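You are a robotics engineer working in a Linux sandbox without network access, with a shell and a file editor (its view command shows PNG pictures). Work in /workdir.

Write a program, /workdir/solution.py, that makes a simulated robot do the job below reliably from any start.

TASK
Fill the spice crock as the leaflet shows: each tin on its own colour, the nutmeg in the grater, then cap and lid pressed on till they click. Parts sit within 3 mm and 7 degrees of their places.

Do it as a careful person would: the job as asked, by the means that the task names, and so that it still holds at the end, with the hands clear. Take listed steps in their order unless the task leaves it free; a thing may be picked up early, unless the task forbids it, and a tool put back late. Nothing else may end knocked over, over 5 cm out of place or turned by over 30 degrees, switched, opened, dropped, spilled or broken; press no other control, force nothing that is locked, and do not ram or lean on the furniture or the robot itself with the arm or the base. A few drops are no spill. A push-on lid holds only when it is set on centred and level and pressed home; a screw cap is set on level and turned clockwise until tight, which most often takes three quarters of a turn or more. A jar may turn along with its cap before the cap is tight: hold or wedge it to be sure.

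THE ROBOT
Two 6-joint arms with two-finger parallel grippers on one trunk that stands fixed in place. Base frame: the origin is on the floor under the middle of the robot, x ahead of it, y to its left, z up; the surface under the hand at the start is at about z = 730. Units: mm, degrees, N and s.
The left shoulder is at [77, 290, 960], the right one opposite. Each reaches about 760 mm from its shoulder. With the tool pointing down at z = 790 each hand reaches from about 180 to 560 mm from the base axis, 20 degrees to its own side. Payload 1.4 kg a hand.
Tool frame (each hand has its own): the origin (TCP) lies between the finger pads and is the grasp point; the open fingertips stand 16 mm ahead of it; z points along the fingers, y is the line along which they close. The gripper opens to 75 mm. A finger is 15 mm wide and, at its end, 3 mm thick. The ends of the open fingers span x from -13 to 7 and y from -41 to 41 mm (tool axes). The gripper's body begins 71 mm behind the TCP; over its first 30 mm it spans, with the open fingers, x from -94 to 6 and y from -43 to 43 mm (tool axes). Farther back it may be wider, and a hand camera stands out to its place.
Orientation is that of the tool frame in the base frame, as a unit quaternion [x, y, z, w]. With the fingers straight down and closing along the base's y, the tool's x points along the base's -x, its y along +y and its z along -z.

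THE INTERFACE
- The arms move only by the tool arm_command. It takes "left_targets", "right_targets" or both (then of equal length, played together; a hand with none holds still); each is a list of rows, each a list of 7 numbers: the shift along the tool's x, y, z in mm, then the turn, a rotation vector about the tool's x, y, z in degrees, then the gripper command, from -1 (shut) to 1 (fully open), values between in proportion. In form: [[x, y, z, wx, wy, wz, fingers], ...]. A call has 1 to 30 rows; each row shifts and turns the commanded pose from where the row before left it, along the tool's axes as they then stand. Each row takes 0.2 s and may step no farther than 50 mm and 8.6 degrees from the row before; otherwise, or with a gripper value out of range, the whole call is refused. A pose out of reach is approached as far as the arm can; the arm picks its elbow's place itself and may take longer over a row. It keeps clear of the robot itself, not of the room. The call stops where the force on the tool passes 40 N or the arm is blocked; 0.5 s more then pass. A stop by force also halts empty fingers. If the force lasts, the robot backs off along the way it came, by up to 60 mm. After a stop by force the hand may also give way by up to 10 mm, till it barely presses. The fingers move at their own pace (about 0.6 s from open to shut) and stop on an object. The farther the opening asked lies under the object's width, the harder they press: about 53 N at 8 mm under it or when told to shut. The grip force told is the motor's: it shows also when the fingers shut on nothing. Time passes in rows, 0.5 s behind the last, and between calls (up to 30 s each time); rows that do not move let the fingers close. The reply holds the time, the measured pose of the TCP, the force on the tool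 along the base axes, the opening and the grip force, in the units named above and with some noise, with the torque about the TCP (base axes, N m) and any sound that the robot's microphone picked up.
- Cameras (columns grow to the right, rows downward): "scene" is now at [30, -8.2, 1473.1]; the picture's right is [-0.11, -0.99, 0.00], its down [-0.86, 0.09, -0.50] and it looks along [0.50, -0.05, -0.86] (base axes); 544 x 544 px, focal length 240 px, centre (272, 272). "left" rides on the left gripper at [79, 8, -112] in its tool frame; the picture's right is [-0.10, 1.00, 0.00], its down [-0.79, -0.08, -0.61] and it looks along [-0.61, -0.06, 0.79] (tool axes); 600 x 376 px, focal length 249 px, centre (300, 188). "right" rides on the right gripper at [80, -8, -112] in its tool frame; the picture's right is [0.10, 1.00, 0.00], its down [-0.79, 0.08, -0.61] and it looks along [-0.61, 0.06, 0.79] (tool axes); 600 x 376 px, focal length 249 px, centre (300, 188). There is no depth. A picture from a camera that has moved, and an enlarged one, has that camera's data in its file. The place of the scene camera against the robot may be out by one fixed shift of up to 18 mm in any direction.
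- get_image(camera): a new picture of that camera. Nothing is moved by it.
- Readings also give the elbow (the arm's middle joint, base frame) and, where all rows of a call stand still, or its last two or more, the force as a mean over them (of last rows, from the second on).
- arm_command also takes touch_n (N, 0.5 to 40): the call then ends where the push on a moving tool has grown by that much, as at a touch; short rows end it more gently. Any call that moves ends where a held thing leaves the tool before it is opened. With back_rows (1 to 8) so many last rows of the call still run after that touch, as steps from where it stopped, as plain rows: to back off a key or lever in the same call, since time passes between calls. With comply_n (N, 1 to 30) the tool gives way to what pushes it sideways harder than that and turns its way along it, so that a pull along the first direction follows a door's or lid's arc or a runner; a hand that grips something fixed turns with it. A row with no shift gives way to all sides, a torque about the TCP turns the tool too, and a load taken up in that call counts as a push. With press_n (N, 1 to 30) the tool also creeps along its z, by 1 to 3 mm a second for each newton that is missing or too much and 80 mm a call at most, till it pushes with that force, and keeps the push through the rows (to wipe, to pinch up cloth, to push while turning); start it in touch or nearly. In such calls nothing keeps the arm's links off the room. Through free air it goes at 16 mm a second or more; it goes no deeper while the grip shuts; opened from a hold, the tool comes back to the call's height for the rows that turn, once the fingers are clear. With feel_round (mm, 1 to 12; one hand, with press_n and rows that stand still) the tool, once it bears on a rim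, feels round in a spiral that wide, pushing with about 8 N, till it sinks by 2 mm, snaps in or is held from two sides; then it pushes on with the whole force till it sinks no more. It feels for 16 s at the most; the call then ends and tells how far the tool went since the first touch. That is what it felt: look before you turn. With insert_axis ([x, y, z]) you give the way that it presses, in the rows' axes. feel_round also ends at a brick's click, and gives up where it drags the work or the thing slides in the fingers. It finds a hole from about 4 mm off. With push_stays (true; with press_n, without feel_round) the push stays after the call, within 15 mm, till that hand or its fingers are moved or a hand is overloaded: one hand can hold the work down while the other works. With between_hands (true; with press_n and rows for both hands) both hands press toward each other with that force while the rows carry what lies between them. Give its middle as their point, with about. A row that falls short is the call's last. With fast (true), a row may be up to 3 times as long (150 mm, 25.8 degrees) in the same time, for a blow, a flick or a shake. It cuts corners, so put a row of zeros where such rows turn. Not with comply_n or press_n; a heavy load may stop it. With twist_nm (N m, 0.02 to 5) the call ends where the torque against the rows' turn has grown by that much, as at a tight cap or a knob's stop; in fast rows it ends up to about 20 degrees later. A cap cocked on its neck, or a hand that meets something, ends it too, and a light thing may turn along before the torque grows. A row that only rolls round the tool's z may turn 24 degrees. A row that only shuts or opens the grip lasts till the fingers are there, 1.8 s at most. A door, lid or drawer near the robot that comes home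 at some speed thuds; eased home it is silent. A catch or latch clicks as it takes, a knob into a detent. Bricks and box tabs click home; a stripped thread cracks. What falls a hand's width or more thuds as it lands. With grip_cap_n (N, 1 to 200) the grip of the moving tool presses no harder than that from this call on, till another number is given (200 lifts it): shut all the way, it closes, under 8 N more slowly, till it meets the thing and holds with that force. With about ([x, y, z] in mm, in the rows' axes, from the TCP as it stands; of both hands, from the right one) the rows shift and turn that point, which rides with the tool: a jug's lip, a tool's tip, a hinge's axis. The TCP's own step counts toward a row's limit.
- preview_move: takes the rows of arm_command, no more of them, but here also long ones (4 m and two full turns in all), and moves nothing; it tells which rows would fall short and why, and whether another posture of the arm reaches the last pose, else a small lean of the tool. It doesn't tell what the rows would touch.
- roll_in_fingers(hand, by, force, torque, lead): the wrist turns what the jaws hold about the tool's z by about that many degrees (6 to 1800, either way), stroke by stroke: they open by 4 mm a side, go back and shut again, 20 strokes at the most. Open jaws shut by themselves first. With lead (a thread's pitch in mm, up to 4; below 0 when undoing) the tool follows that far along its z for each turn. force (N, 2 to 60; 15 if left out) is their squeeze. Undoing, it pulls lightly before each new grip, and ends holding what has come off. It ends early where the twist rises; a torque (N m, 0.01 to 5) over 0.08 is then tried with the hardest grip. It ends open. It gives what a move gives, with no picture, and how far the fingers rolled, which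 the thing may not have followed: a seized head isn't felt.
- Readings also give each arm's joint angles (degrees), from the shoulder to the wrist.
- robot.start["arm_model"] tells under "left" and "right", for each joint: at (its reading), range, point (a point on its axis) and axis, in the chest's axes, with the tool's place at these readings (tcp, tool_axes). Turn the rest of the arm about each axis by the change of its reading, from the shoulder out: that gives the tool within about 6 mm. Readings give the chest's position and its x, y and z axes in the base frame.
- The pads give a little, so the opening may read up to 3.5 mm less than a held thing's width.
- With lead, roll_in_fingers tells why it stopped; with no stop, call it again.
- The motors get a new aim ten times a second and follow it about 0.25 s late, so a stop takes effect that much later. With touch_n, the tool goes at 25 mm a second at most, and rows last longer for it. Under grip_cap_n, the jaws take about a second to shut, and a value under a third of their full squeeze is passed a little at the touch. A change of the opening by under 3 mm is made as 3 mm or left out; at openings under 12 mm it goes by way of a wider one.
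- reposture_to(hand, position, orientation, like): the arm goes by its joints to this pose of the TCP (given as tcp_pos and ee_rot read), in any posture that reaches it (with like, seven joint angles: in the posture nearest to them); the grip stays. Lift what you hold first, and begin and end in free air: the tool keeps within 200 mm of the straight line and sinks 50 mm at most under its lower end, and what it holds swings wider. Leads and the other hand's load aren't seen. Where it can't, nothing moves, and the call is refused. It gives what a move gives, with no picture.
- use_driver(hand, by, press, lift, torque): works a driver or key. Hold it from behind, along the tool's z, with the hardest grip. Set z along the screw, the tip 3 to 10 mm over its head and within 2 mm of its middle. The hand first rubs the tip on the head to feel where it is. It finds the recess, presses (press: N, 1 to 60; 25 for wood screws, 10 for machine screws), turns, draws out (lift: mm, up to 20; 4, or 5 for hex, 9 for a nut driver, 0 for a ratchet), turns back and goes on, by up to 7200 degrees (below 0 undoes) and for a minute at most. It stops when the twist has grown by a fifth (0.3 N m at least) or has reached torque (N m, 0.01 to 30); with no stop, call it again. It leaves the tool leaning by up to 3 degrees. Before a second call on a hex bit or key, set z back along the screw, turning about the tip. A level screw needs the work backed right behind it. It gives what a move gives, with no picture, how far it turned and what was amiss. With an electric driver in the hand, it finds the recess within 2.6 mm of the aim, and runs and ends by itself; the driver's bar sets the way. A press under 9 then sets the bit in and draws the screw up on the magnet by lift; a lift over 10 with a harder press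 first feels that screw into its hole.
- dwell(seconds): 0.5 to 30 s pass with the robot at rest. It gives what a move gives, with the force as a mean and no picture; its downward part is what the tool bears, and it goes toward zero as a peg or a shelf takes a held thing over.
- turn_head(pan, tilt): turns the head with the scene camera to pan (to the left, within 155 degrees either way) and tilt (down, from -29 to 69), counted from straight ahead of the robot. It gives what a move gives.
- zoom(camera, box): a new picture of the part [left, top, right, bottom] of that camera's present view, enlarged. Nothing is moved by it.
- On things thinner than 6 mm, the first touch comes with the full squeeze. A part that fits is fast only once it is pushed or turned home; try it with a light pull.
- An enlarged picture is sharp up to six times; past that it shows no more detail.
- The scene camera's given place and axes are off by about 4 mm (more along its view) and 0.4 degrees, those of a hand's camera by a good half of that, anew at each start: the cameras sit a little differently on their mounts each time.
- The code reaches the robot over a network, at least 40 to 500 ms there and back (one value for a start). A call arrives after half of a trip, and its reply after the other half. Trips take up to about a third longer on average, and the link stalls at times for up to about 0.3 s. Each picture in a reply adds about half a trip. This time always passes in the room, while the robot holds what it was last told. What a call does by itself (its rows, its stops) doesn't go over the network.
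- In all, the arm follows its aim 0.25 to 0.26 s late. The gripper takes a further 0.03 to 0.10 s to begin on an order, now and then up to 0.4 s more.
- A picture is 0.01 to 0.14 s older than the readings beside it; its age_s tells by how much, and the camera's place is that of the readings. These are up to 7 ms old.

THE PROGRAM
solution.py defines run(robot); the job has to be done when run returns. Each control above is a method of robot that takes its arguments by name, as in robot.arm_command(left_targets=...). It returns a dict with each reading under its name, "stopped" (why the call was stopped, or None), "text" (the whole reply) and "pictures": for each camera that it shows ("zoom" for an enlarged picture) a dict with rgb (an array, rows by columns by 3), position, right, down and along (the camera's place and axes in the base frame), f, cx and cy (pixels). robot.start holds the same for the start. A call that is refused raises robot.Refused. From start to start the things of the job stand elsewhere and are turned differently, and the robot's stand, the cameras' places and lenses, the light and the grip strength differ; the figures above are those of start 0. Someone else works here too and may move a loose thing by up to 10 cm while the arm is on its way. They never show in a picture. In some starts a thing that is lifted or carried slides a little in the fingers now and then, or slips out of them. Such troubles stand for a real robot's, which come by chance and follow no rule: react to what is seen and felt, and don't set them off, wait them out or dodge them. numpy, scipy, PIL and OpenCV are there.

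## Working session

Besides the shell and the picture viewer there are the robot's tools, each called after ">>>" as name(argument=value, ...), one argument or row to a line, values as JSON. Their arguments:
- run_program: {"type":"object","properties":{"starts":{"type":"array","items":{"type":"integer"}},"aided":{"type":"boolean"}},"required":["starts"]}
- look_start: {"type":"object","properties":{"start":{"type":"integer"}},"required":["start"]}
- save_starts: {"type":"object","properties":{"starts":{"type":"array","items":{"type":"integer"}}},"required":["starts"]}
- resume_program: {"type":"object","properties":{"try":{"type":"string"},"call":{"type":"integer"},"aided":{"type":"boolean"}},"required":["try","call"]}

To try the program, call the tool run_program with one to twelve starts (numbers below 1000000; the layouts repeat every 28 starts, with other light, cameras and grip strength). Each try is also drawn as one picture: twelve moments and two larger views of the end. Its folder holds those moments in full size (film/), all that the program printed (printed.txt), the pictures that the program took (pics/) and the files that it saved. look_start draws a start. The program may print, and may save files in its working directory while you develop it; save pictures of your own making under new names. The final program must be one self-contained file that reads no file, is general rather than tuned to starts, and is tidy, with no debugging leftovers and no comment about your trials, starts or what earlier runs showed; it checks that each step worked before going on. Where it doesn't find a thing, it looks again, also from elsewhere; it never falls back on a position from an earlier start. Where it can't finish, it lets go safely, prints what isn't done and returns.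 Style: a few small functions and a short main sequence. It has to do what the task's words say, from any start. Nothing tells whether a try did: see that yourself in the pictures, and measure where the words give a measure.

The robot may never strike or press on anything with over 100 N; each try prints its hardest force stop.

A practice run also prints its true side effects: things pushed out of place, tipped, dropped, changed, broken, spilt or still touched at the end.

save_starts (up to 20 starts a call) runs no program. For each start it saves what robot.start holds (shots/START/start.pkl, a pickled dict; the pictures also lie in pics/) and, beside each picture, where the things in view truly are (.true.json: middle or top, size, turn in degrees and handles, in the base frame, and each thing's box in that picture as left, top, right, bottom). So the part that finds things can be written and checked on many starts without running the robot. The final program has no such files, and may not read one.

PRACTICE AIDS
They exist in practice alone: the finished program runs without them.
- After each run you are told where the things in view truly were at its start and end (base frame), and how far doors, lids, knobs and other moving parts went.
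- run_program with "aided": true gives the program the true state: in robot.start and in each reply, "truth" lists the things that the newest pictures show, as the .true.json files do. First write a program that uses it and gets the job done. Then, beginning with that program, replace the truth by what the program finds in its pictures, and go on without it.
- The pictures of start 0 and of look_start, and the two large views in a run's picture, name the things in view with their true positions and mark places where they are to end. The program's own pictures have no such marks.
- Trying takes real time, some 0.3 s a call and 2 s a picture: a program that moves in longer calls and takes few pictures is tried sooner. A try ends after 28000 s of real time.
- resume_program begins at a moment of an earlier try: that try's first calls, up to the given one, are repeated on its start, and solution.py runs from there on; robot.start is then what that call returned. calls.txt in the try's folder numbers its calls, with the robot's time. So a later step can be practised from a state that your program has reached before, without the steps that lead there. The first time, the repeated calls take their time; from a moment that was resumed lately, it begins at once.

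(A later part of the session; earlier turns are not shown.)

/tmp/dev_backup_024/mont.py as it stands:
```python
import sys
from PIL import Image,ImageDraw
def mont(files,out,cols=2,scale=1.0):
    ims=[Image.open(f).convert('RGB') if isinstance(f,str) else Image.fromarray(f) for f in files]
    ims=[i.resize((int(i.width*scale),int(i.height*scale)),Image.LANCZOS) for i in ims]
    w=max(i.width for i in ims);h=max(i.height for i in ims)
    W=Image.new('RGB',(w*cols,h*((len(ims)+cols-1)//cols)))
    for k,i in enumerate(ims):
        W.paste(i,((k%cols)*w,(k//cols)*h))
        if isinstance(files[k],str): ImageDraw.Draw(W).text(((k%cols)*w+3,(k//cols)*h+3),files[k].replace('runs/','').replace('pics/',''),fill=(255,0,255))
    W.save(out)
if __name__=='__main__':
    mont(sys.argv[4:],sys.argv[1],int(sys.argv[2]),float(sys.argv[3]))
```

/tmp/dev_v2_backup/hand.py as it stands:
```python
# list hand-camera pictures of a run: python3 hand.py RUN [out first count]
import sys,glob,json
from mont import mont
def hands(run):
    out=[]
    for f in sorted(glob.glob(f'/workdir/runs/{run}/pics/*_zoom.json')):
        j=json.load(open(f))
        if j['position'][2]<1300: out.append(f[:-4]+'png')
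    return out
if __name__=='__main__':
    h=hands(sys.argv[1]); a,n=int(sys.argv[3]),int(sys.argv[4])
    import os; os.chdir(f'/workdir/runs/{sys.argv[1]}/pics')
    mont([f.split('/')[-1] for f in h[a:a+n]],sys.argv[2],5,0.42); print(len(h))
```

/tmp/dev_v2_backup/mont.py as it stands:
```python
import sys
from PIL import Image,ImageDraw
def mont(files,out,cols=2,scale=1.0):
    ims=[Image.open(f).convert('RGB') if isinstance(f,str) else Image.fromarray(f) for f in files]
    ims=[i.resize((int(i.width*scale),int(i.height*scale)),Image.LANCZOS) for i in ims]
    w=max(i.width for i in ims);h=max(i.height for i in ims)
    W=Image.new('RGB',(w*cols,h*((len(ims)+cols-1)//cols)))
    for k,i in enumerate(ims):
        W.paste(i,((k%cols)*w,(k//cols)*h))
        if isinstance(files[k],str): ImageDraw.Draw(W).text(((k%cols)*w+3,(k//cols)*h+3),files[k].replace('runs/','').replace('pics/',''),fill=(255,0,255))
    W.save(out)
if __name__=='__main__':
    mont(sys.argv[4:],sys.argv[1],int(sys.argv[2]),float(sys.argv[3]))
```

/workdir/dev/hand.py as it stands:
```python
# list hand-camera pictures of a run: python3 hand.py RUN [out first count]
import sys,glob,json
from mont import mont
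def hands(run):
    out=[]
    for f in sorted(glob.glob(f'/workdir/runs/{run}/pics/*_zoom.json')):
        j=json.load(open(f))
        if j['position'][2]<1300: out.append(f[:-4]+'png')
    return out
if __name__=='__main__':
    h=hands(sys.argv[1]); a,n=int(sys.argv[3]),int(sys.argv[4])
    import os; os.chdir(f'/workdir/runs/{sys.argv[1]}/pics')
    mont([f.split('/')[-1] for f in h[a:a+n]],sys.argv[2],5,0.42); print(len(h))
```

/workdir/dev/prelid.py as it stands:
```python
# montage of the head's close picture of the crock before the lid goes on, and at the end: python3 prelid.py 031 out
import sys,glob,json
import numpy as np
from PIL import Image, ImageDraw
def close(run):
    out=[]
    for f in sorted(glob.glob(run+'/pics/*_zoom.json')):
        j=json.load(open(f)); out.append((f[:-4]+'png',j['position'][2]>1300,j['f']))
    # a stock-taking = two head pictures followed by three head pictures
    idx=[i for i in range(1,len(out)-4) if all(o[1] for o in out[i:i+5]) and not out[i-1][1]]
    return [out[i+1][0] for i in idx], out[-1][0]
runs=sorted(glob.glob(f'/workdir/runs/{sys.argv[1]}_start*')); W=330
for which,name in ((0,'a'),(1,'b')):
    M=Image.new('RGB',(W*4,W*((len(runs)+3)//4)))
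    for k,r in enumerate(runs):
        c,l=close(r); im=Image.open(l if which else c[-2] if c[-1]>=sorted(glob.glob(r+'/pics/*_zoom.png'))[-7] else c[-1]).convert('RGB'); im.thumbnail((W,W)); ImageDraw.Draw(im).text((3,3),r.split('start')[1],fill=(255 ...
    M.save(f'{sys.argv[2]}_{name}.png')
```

>>> run_program(
  starts=[224,225,226,227,229,236,238,239,243,244,246,250],
)

```text
start 224: the program ran to its end; ended at 827 s after 392 calls; force stops 0; side effects: none; picture: runs/034_start224/film.png
truly, at the start (base frame, mm): round spice crock middle [473.0, -10.0, 759.0], turned -90.0 degrees; paprika wedge tin middle [325.0, -212.0, 752.0], turned 14.0 degrees; ginger wedge tin middle [527.0, -345.0, 764.0], turned -150.0 degrees; bay wedge tin middle [411.0, -311.0, 764.0], turned 91.0 degrees; turmeric wedge tin middle [528.0, -169.0, 764.0], turned 170.0 degrees; sumac wedge tin middle [395.0, -463.0, 764.0], turned 32.0 degrees; mace wedge tin middle [526.0, -263.0, 764.0], turned 135.0 degrees; juniper wedge tin middle [574.0, -437.0, 764.0], turned -90.0 degrees; cloves wedge tin middle [422.0, -207.0, 764.0], turned 140.0 degrees; nutmeg grater middle [537.0, 437.0, 763.0], turned 24.0 degrees; whole nutmeg middle [534.0, 389.0, 752.0], turned -67.0 degrees; grater cap middle [396.0, 386.0, 749.0], turned -45.0 degrees; spice crock lid middle [477.0, 212.0, 775.0], turned -90.0 degrees; grey work board middle [477.0, -10.0, 738.0], turned -90.0 degrees
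truly, at the end (base frame, mm): round spice crock middle [473.0, -10.0, 759.0], turned -90.0 degrees; paprika wedge tin middle [473.0, -62.0, 772.0], turned -90.0 degrees; ginger wedge tin middle [510.0, -46.0, 772.0], turned -46.0 degrees; bay wedge tin middle [527.0, -9.0, 772.0], turned 0.0 degrees; turmeric wedge tin middle [512.0, 28.0, 772.0], turned 45.0 degrees; mace wedge tin middle [436.0, 29.0, 772.0], turned 135.0 degrees; juniper wedge tin middle [420.0, -9.0, 772.0], turned 180.0 degrees; cloves wedge tin middle [437.0, -46.0, 772.0], turned -135.0 degrees; nutmeg grater middle [473.0, -10.0, 771.0], turned -41.0 degrees; whole nutmeg middle [471.0, -9.0, 764.0], turned -108.0 degrees; grater cap middle [473.0, -10.0, 789.0], turned -1.0 degrees; spice crock lid middle [473.0, -10.0, 803.0], turned -129.0 degrees
Looking again: the cap is not where it was.
The crock is filled and closed.

start 225: the program ran to its end; ended at 1007 s after 466 calls; force stops 0; side effects: none; picture: runs/034_start225/film.png
truly, at the start (base frame, mm): round spice crock middle [536.0, -19.0, 759.0], turned -90.0 degrees; paprika wedge tin middle [385.0, -307.0, 752.0], turned 84.0 degrees; ginger wedge tin middle [587.0, -354.0, 764.0], turned -150.0 degrees; bay wedge tin middle [489.0, -360.0, 764.0], turned 150.0 degrees; turmeric wedge tin middle [589.0, -178.0, 764.0], turned 170.0 degrees; sumac wedge tin middle [443.0, -467.0, 764.0], turned -173.0 degrees; mace wedge tin middle [587.0, -272.0, 764.0], turned 135.0 degrees; juniper wedge tin middle [595.0, -483.0, 764.0], turned -16.0 degrees; cloves wedge tin middle [487.0, -246.0, 764.0], turned 107.0 degrees; nutmeg grater middle [392.0, 454.0, 746.0], turned -92.0 degrees; grater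 cap middle [500.0, 447.0, 749.0], turned 24.0 degrees; spice crock lid middle [541.0, 203.0, 775.0], turned -90.0 degrees; grey work board middle [540.0, -19.0, 738.0], turned -90.0 degrees
truly, at the end (base frame, mm): round spice crock middle [537.0, -22.0, 759.0], turned -90.0 degrees; paprika wedge tin middle [536.0, -75.0, 772.0], turned -90.0 degrees; ginger wedge tin middle [576.0, -59.0, 772.0], turned -45.0 degrees; bay wedge tin middle [591.0, -21.0, 772.0], turned 1.0 degrees; turmeric wedge tin middle [576.0, 16.0, 772.0], turned 45.0 degrees; mace wedge tin middle [500.0, 17.0, 772.0], turned 136.0 degrees; juniper wedge tin middle [484.0, -22.0, 772.0], turned -180.0 degrees; cloves wedge tin middle [500.0, -60.0, 772.0], turned -136.0 degrees; nutmeg grater middle [538.0, -22.0, 771.0], turned 178.0 degrees; grater cap middle [538.0, -22.0, 789.0], turned -1.0 degrees; spice crock lid middle [537.0, -22.0, 803.0], turned -135.0 degrees
The crock is filled and closed.

start 226: the program ran to its end; ended at 906 s after 428 calls; force stops 0; side effects: none; picture: runs/034_start226/film.png
truly, at the start (base frame, mm): round spice crock middle [473.0, -10.0, 759.0], turned -90.0 degrees; paprika wedge tin middle [328.0, -283.0, 752.0], turned 170.0 degrees; ginger wedge tin middle [527.0, -345.0, 764.0], turned -150.0 degrees; bay wedge tin middle [429.0, -351.0, 764.0], turned 150.0 degrees; turmeric wedge tin middle [528.0, -169.0, 764.0], turned 170.0 degrees; sumac wedge tin middle [406.0, -492.0, 762.0], turned -154.0 degrees; mace wedge tin middle [526.0, -263.0, 764.0], turned 135.0 degrees; juniper wedge tin middle [571.0, -505.0, 757.0], turned 161.0 degrees; cloves wedge tin middle [423.0, -240.0, 764.0], turned -45.0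 degrees; nutmeg grater middle [541.0, 427.0, 763.0], turned 1.0 degrees; whole nutmeg middle [454.0, 369.0, 752.0], turned 11.0 degrees; grater cap middle [591.0, 369.0, 745.0], turned -30.0 degrees; spice crock lid middle [477.0, 212.0, 775.0], turned -90.0 degrees; grey work board middle [477.0, -10.0, 738.0], turned -90.0 degrees
truly, at the end (base frame, mm): round spice crock middle [473.0, -10.0, 759.0], turned -90.0 degrees; paprika wedge tin middle [473.0, -62.0, 772.0], turned -90.0 degrees; ginger wedge tin middle [510.0, -46.0, 772.0], turned -45.0 degrees; bay wedge tin middle [527.0, -9.0, 772.0], turned 0.0 degrees; turmeric wedge tin middle [512.0, 29.0, 772.0], turned 45.0 degrees; mace wedge tin middle [435.0, 29.0, 772.0], turned 135.0 degrees; cloves wedge tin middle [435.0, -47.0, 772.0], turned -135.0 degrees; nutmeg grater middle [473.0, -9.0, 771.0], turned -80.0 degrees; whole nutmeg middle [475.0, -10.0, 764.0], turned -46.0 degrees; spice crock lid middle [473.0, -10.0, 803.0], turned -91.0 degrees
The crock is filled and closed.

start 227: the program ran to its end; ended at 930 s after 439 calls; force stops 0; side effects: none; picture: runs/034_start227/film.png
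truly, at the start (base frame, mm): round spice crock middle [480.0, -16.0, 759.0], turned -90.0 degrees; paprika wedge tin middle [429.0, -183.0, 764.0], turned 42.0 degrees; ginger wedge tin middle [536.0, -351.0, 764.0], turned -150.0 degrees; bay wedge tin middle [438.0, -358.0, 764.0], turned 150.0 degrees; turmeric wedge tin middle [536.0, -175.0, 764.0], turned 170.0 degrees; sumac wedge tin middle [408.0, -444.0, 764.0], turned -179.0 degrees; mace wedge tin middle [534.0, -269.0, 764.0], turned 135.0 degrees; juniper wedge tin middle [514.0, -476.0, 764.0], turned 21.0 degrees; cloves wedge tin middle [311.0, -324.0, 752.0], turned 27.0 degrees; nutmeg grater middle [507.0, 395.0, 763.0], turned -97.0 degrees; whole nutmeg middle [559.0, 399.0, 752.0], turned 117.0 degrees; grater cap middle [434.0, 432.0, 749.0], turned -103.0 degrees; spice crock lid middle [482.0, 206.0, 775.0], turned -90.0 degrees
truly, at the end (base frame, mm): round spice crock middle [480.0, -16.0, 759.0], turned -90.0 degrees; paprika wedge tin middle [481.0, -70.0, 772.0], turned -89.0 degrees; turmeric wedge tin middle [519.0, 22.0, 772.0], turned 46.0 degrees; mace wedge tin middle [443.0, 22.0, 772.0], turned 135.0 degrees; nutmeg grater middle [481.0, -17.0, 771.0], turned -125.0 degrees; whole nutmeg middle [483.0, -17.0, 764.0], turned 120.0 degrees; grater cap middle [481.0, -17.0, 789.0], turned -158.0 degrees; spice crock lid middle [480.0, -16.0, 803.0], turned -128.0 degrees
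Looking again: the turmeric is not in the fingers.
Looking again: stopped in row 9 (right hand): the held thing left the tool; the commanded pose is now the measured one.
The crock is filled and closed.

start 229: the program ran to its end; ended at 932 s after 481 calls; force stops 0; side effects: none; picture: runs/034_start229/film.png
truly, at the start (base frame, mm): round spice crock middle [523.0, -60.0, 759.0], turned -90.0 degrees; paprika wedge tin middle [468.0, -284.0, 764.0], turned -115.0 degrees; ginger wedge tin middle [577.0, -395.0, 764.0], turned -150.0 degrees; bay wedge tin middle [372.0, -381.0, 752.0], turned -172.0 degrees; turmeric wedge tin middle [578.0, -219.0, 764.0], turned 170.0 degrees; sumac wedge tin middle [473.0, -529.0, 764.0], turned 10.0 degrees; mace wedge tin middle [576.0, -313.0, 764.0], turned 135.0 degrees; juniper wedge tin middle [575.0, -543.0, 761.0], turned -101.0 degrees; cloves wedge tin middle [360.0, -275.0, 752.0], turned 29.0 degrees; nutmeg grater middle [673.0, 376.0, 745.0], turned 85.0 degrees; whole nutmeg middle [499.0, 325.0, 752.0], turned 22.0 degrees; grater cap middle [443.0, 361.0, 749.0], turned -139.0 degrees; spice crock lid middle [558.0, 180.0, 775.0], turned 5.0 degrees
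truly, at the end (base frame, mm): round spice crock middle [524.0, -60.0, 759.0], turned -90.0 degrees; turmeric wedge tin middle [561.0, -21.0, 772.0], turned 46.0 degrees; nutmeg grater middle [523.0, -59.0, 771.0], turned 22.0 degrees; whole nutmeg middle [523.0, -58.0, 764.0], turned -13.0 degrees; grater cap middle [523.0, -59.0, 789.0], turned -172.0 degrees; spice crock lid middle [524.0, -60.0, 803.0], turned -24.0 degrees
The crock is filled and closed.

start 236: the program ran to its end; ended at 900 s after 432 calls; force stops 0; side effects: none; picture: runs/034_start236/film.png
truly, at the start (base frame, mm): round spice crock middle [473.0, 40.0, 759.0], turned -90.0 degrees; paprika wedge tin middle [430.0, -208.0, 764.0], turned -180.0 degrees; ginger wedge tin middle [548.0, -327.0, 764.0], turned -92.0 degrees; bay wedge tin middle [429.0, -301.0, 764.0], turned 150.0 degrees; turmeric wedge tin middle [528.0, -119.0, 764.0], turned 170.0 degrees; sumac wedge tin middle [442.0, -453.0, 759.0], turned 64.0 degrees; mace wedge tin middle [562.0, -224.0, 764.0], turned -177.0 degrees; juniper wedge tin middle [568.0, -417.0, 764.0], turned 115.0 degrees; cloves wedge tin middle [331.0, -209.0, 752.0], turned 117.0 degrees; nutmeg grater middle [452.0, 547.0, 746.0], turned -6.0 degrees; whole nutmeg middle [456.0, 496.0, 752.0], turned 9.0 degrees; grater cap middle [512.0, 428.0, 749.0], turned -2.0 degrees; spice crock lid middle [414.0, 260.0, 775.0], turned -9.0 degrees; grey work board middle [477.0, 40.0, 738.0], turned -90.0 degrees; spice crock leaflet middle [737.0, 142.0, 863.0], turned -96.0 degrees
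truly, at the end (base frame, mm): round spice crock middle [477.0, 38.0, 759.0], turned -90.0 degrees; paprika wedge tin middle [476.0, -13.0, 772.0], turned -90.0 degrees; ginger wedge tin middle [515.0, 1.0, 772.0], turned -45.0 degrees; bay wedge tin middle [531.0, 38.0, 772.0], turned -1.0 degrees; turmeric wedge tin middle [516.0, 76.0, 772.0], turned 45.0 degrees; mace wedge tin middle [440.0, 78.0, 772.0], turned 134.0 degrees; juniper wedge tin middle [423.0, 40.0, 772.0], turned 180.0 degrees; cloves wedge tin middle [440.0, 3.0, 772.0], turned -135.0 degrees; nutmeg grater middle [478.0, 38.0, 771.0], turned -51.0 degrees; whole nutmeg middle [476.0, 40.0, 764.0], turned -55.0 degrees; grater cap middle [478.0, 38.0, 789.0], turned -78.0 degrees; spice crock lid middle [477.0, 38.0, 803.0], turned -17.0 degrees
Looking again: the cloves is not where it was.
The crock is filled and closed.

start 238: the program ran to its end; ended at 818 s after 424 calls; force stops 0; side effects: none; picture: runs/034_start238/film.png
truly, at the start (base frame, mm): round spice crock middle [524.0, 52.0, 759.0], turned -90.0 degrees; paprika wedge tin middle [363.0, -185.0, 752.0], turned -77.0 degrees; ginger wedge tin middle [575.0, -283.0, 764.0], turned -150.0 degrees; bay wedge tin middle [369.0, -295.0, 748.0], turned -86.0 degrees; turmeric wedge tin middle [576.0, -106.0, 764.0], turned 24.0 degrees; sumac wedge tin middle [451.0, -398.0, 764.0], turned 14.0 degrees; mace wedge tin middle [575.0, -202.0, 764.0], turned 135.0 degrees; juniper wedge tin middle [555.0, -437.0, 759.0], turned 144.0 degrees; cloves wedge tin middle [474.0, -168.0, 764.0], turned -122.0 degrees; nutmeg grater middle [437.0, 506.0, 763.0], turned -169.0 degrees; whole nutmeg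 middle [429.0, 413.0, 752.0], turned 148.0 degrees; grater cap middle [563.0, 488.0, 749.0], turned -78.0 degrees; spice crock lid middle [530.0, 274.0, 775.0], turned -90.0 degrees; grey work board middle [528.0, 52.0, 738.0], turned -90.0 degrees
truly, at the end (base frame, mm): round spice crock middle [524.0, 52.0, 759.0], turned -90.0 degrees; paprika wedge tin middle [524.0, 0.0, 772.0], turned -91.0 degrees; ginger wedge tin middle [561.0, 15.0, 772.0], turned -46.0 degrees; bay wedge tin middle [578.0, 51.0, 772.0], turned -2.0 degrees; turmeric wedge tin middle [564.0, 89.0, 772.0], turned 44.0 degrees; mace wedge tin middle [488.0, 91.0, 772.0], turned 135.0 degrees; juniper wedge tin middle [471.0, 53.0, 772.0], turned 180.0 degrees; cloves wedge tin middle [486.0, 15.0, 772.0], turned -135.0 degrees; nutmeg grater middle [525.0, 52.0, 771.0], turned 136.0 degrees; whole nutmeg middle [523.0, 53.0, 764.0], turned 96.0 degrees; grater cap middle [525.0, 52.0, 789.0], turned -147.0 degrees; spice crock lid middle [524.0, 52.0, 803.0], turned -141.0 degrees
Looking again: the bay is not where it was.
The crock is filled and closed.

start 239: the program ran to its end; ended at 783 s after 390 calls; force stops 0; side effects: none; picture: runs/034_start239/film.png
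truly, at the start (base frame, mm): round spice crock middle [484.0, -6.0, 759.0], turned -90.0 degrees; paprika wedge tin middle [440.0, -254.0, 764.0], turned 180.0 degrees; ginger wedge tin middle [537.0, -341.0, 764.0], turned -150.0 degrees; bay wedge tin middle [442.0, -331.0, 764.0], turned -173.0 degrees; turmeric wedge tin middle [538.0, -166.0, 764.0], turned 170.0 degrees; sumac wedge tin middle [399.0, -437.0, 764.0], turned 138.0 degrees; mace wedge tin middle [536.0, -259.0, 764.0], turned 135.0 degrees; juniper wedge tin middle [543.0, -453.0, 764.0], turned -30.0 degrees; cloves wedge tin middle [336.0, -155.0, 748.0], turned -92.0 degrees; nutmeg grater middle [587.0, 397.0, 763.0], turned 101.0 degrees; whole nutmeg middle [588.0, 335.0, 752.0], turned -152.0 degrees; grater cap middle [525.0, 475.0, 744.0], turned -52.0 degrees; spice crock lid middle [449.0, 229.0, 775.0], turned 175.0 degrees; grey work board middle [488.0, -6.0, 738.0], turned -90.0 degrees
truly, at the end (base frame, mm): round spice crock middle [484.0, -6.0, 759.0], turned -90.0 degrees; nutmeg grater middle [485.0, -6.0, 771.0], turned 13.0 degrees; whole nutmeg middle [484.0, -5.0, 764.0], turned 159.0 degrees; grater cap middle [485.0, -6.0, 789.0], turned 180.0 degrees; spice crock lid middle [484.0, -6.0, 803.0], turned 118.0 degrees
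The crock is filled and closed.

start 243: the program ran to its end; ended at 1088 s after 469 calls; force stops 0; side effects: none; picture: runs/034_start243/film.png
truly, at the start (base frame, mm): round spice crock middle [523.0, 40.0, 759.0], turned -90.0 degrees; paprika wedge tin middle [424.0, -120.0, 764.0], turned 82.0 degrees; ginger wedge tin middle [588.0, -308.0, 764.0], turned -98.0 degrees; bay wedge tin middle [484.0, -275.0, 764.0], turned -96.0 degrees; turmeric wedge tin middle [578.0, -119.0, 764.0], turned 170.0 degrees; sumac wedge tin middle [428.0, -468.0, 748.0], turned -4.0 degrees; mace wedge tin middle [576.0, -213.0, 764.0], turned 135.0 degrees; juniper wedge tin middle [622.0, -405.0, 764.0], turned -37.0 degrees; cloves wedge tin middle [374.0, -252.0, 752.0], turned 50.0 degrees; nutmeg grater middle [611.0, 486.0, 763.0], turned 78.0 degrees; whole nutmeg middle [427.0, 458.0, 752.0], turned -160.0 degrees; spice crock lid middle [437.0, 268.0, 775.0], turned 7.0 degrees; grey work board middle [527.0, 40.0, 738.0], turned -90.0 degrees
truly, at the end (base frame, mm): round spice crock middle [523.0, 40.0, 759.0], turned -90.0 degrees; paprika wedge tin middle [524.0, -12.0, 772.0], turned -90.0 degrees; ginger wedge tin middle [562.0, 3.0, 772.0], turned -44.0 degrees; bay wedge tin middle [578.0, 41.0, 772.0], turned 1.0 degrees; turmeric wedge tin middle [561.0, 79.0, 772.0], turned 45.0 degrees; sumac wedge tin middle [525.0, 94.0, 772.0], turned 90.0 degrees; mace wedge tin middle [486.0, 79.0, 772.0], turned 135.0 degrees; juniper wedge tin middle [470.0, 41.0, 772.0], turned -179.0 degrees; cloves wedge tin middle [485.0, 3.0, 772.0], turned -135.0 degrees; nutmeg grater middle [524.0, 40.0, 771.0], turned 39.0 degrees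; whole nutmeg middle [524.0, 42.0, 764.0], turned 155.0 degrees; spice crock lid middle [523.0, 40.0, 803.0], turned -39.0 degrees
Looking again: the paprika is not where it was.
The crock is filled and closed.

start 244: the program ran to its end; ended at 987 s after 462 calls; force stops 0; side effects: none; picture: runs/034_start244/film.png
truly, at the start (base frame, mm): round spice crock middle [473.0, -10.0, 759.0], turned -90.0 degrees; paprika wedge tin middle [312.0, -220.0, 752.0], turned 51.0 degrees; ginger wedge tin middle [554.0, -361.0, 764.0], turned 99.0 degrees; bay wedge tin middle [355.0, -350.0, 761.0], turned 128.0 degrees; turmeric wedge tin middle [528.0, -169.0, 764.0], turned 170.0 degrees; sumac wedge tin middle [400.0, -473.0, 764.0], turned -28.0 degrees; mace wedge tin middle [526.0, -263.0, 764.0], turned 135.0 degrees; juniper wedge tin middle [562.0, -493.0, 762.0], turned -49.0 degrees; cloves wedge tin middle [422.0, -165.0, 764.0], turned 113.0 degrees; nutmeg grater middle [454.0, 436.0, 763.0], turned 136.0 degrees; whole nutmeg middle [272.0, 426.0, 740.0], turned -40.0 degrees; grater cap middle [524.0, 342.0, 749.0], turned -104.0 degrees; spice crock lid middle [361.0, 222.0, 774.0], turned 99.0 degrees; grey work board middle [477.0, -10.0, 738.0], turned -90.0 degrees
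truly, at the end (base frame, mm): round spice crock middle [473.0, -10.0, 759.0], turned -90.0 degrees; paprika wedge tin middle [474.0, -62.0, 772.0], turned -91.0 degrees; ginger wedge tin middle [511.0, -47.0, 772.0], turned -45.0 degrees; bay wedge tin middle [527.0, -9.0, 772.0], turned 0.0 degrees; turmeric wedge tin middle [512.0, 27.0, 772.0], turned 45.0 degrees; mace wedge tin middle [436.0, 29.0, 772.0], turned 135.0 degrees; juniper wedge tin middle [420.0, -9.0, 772.0], turned 180.0 degrees; cloves wedge tin middle [435.0, -47.0, 772.0], turned -135.0 degrees; nutmeg grater middle [474.0, -10.0, 771.0], turned 47.0 degrees; whole nutmeg middle [475.0, -10.0, 764.0], turned -169.0 degrees; grater cap middle [474.0, -10.0, 789.0], turned -165.0 degrees; spice crock lid middle [473.0, -10.0, 803.0], turned 57.0 degrees
The crock is filled and closed.

start 246: the program ran to its end; ended at 914 s after 390 calls; force stops 0; side effects: none; picture: runs/034_start246/film.png
truly, at the start (base frame, mm): round spice crock middle [485.0, -20.0, 759.0], turned -91.0 degrees; paprika wedge tin middle [431.0, -183.0, 764.0], turned 80.0 degrees; ginger wedge tin middle [531.0, -355.0, 764.0], turned -151.0 degrees; bay wedge tin middle [391.0, -350.0, 764.0], turned -161.0 degrees; turmeric wedge tin middle [536.0, -180.0, 764.0], turned 169.0 degrees; sumac wedge tin middle [428.0, -473.0, 764.0], turned -71.0 degrees; mace wedge tin middle [532.0, -274.0, 764.0], turned 134.0 degrees; juniper wedge tin middle [596.0, -481.0, 762.0], turned -54.0 degrees; cloves wedge tin middle [330.0, -174.0, 752.0], turned -97.0 degrees; nutmeg grater middle [581.0, 427.0, 763.0], turned 10.0 degrees; whole nutmeg middle [481.0, 404.0, 752.0], turned 4.0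 degrees; grater cap middle [479.0, 337.0, 749.0], turned -144.0 degrees; spice crock lid middle [494.0, 202.0, 775.0], turned -91.0 degrees; grey work board middle [489.0, -20.0, 738.0], turned -91.0 degrees
truly, at the end (base frame, mm): round spice crock middle [485.0, -20.0, 759.0], turned -91.0 degrees; paprika wedge tin middle [484.0, -71.0, 772.0], turned -92.0 degrees; ginger wedge tin middle [521.0, -57.0, 772.0], turned -46.0 degrees; bay wedge tin middle [538.0, -21.0, 772.0], turned 0.0 degrees; turmeric wedge tin middle [525.0, 17.0, 772.0], turned 43.0 degrees; mace wedge tin middle [448.0, 20.0, 772.0], turned 134.0 degrees; juniper wedge tin middle [432.0, -17.0, 772.0], turned 179.0 degrees; cloves wedge tin middle [446.0, -56.0, 772.0], turned -136.0 degrees; nutmeg grater middle [486.0, -20.0, 771.0], turned -75.0 degrees; whole nutmeg middle [488.0, -21.0, 764.0], turned -55.0 degrees; grater cap middle [486.0, -20.0, 789.0], turned 179.0 degrees; spice crock lid middle [485.0, -20.0, 803.0], turned -126.0 degrees
The crock is filled and closed.

start 250: the program ran to its end; ended at 909 s after 432 calls; force stops 0; side effects: none; picture: runs/034_start250/film.png
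truly, at the start (base frame, mm): round spice crock middle [472.0, -12.0, 759.0], turned -90.0 degrees; paprika wedge tin middle [389.0, -328.0, 764.0], turned 81.0 degrees; ginger wedge tin middle [526.0, -346.0, 764.0], turned -150.0 degrees; bay wedge tin middle [330.0, -235.0, 752.0], turned -138.0 degrees; turmeric wedge tin middle [527.0, -171.0, 764.0], turned 170.0 degrees; sumac wedge tin middle [354.0, -469.0, 761.0], turned -112.0 degrees; mace wedge tin middle [525.0, -264.0, 764.0], turned 135.0 degrees; juniper wedge tin middle [527.0, -438.0, 764.0], turned -170.0 degrees; cloves wedge tin middle [428.0, -172.0, 764.0], turned 160.0 degrees; nutmeg grater middle [340.0, 466.0, 746.0], turned -95.0 degrees; whole nutmeg middle [436.0, 448.0, 752.0], turned 97.0 degrees; grater cap middle [543.0, 401.0, 749.0], turned -20.0 degrees; spice crock lid middle [476.0, 210.0, 775.0], turned -90.0 degrees; grey work board middle [476.0, -12.0, 738.0], turned -90.0 degrees
truly, at the end (base frame, mm): round spice crock middle [472.0, -12.0, 759.0], turned -90.0 degrees; turmeric wedge tin middle [511.0, 26.0, 772.0], turned 45.0 degrees; nutmeg grater middle [473.0, -12.0, 771.0], turned 134.0 degrees; whole nutmeg middle [471.0, -11.0, 764.0], turned 39.0 degrees; grater cap middle [473.0, -12.0, 789.0], turned -98.0 degrees; spice crock lid middle [472.0, -12.0, 803.0], turned -146.0 degrees
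Looking again: the grater is not where it was.
The crock is filled and closed.
```

```bash
cd /workdir; python3 dev/prelid.py 034 /tmp/pre034; cd dev; python3 hand.py 034_start227 /tmp/h227.png 22 25;  python3 hand.py 034_start225 /tmp/h225.png 8 20; cmp ../solution.py final_v3.txt && cmp ../solution.py ../runs/034_start227/solution.py && echo same
```

```text
90
97
same
```

View /tmp/pre034_a.png

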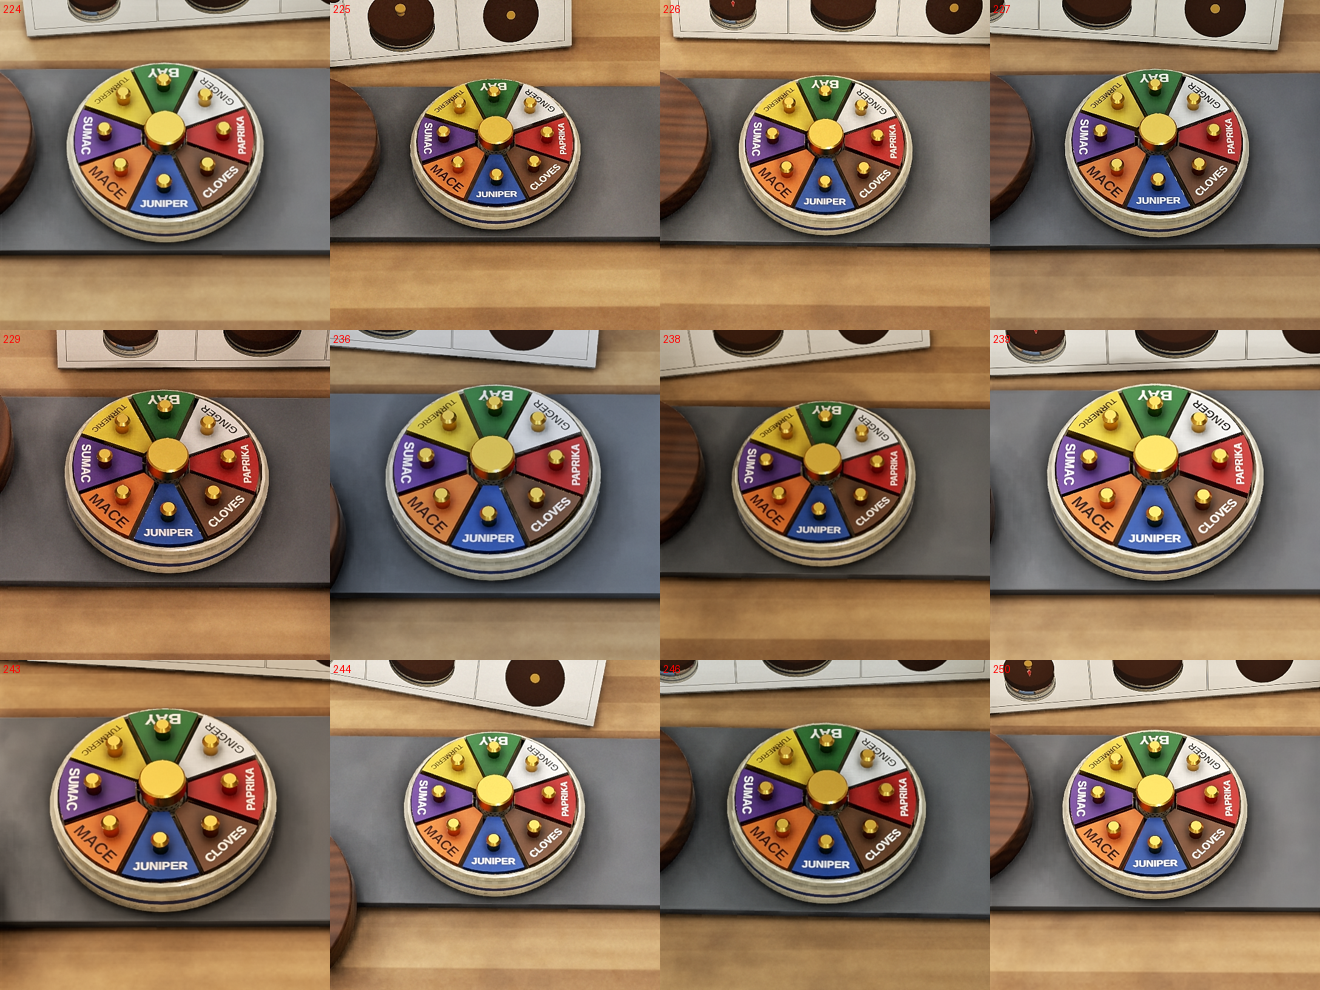

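View /tmp/h227.png

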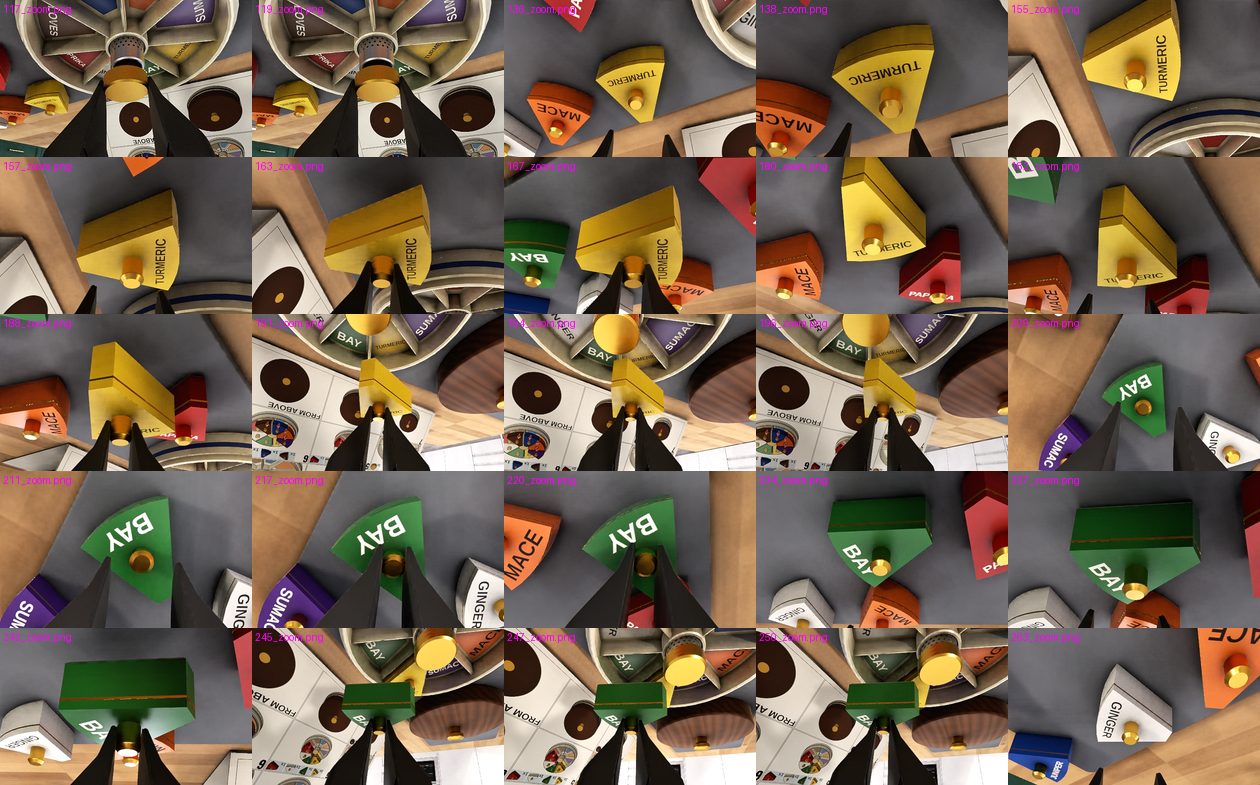

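View /tmp/h225.png

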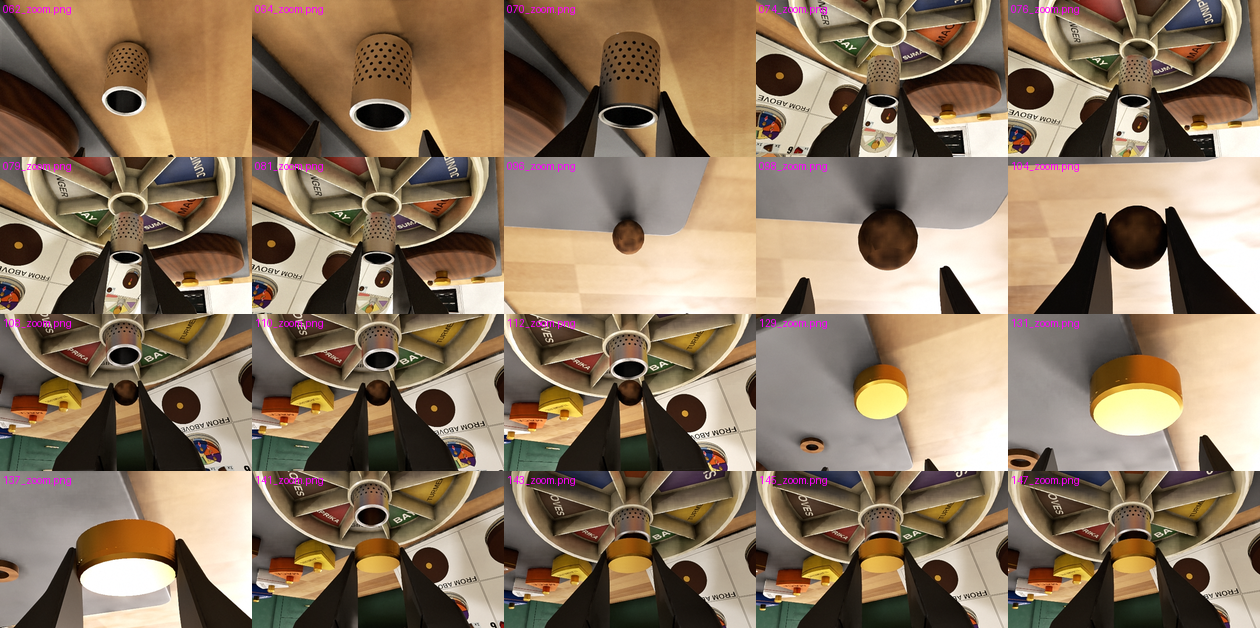

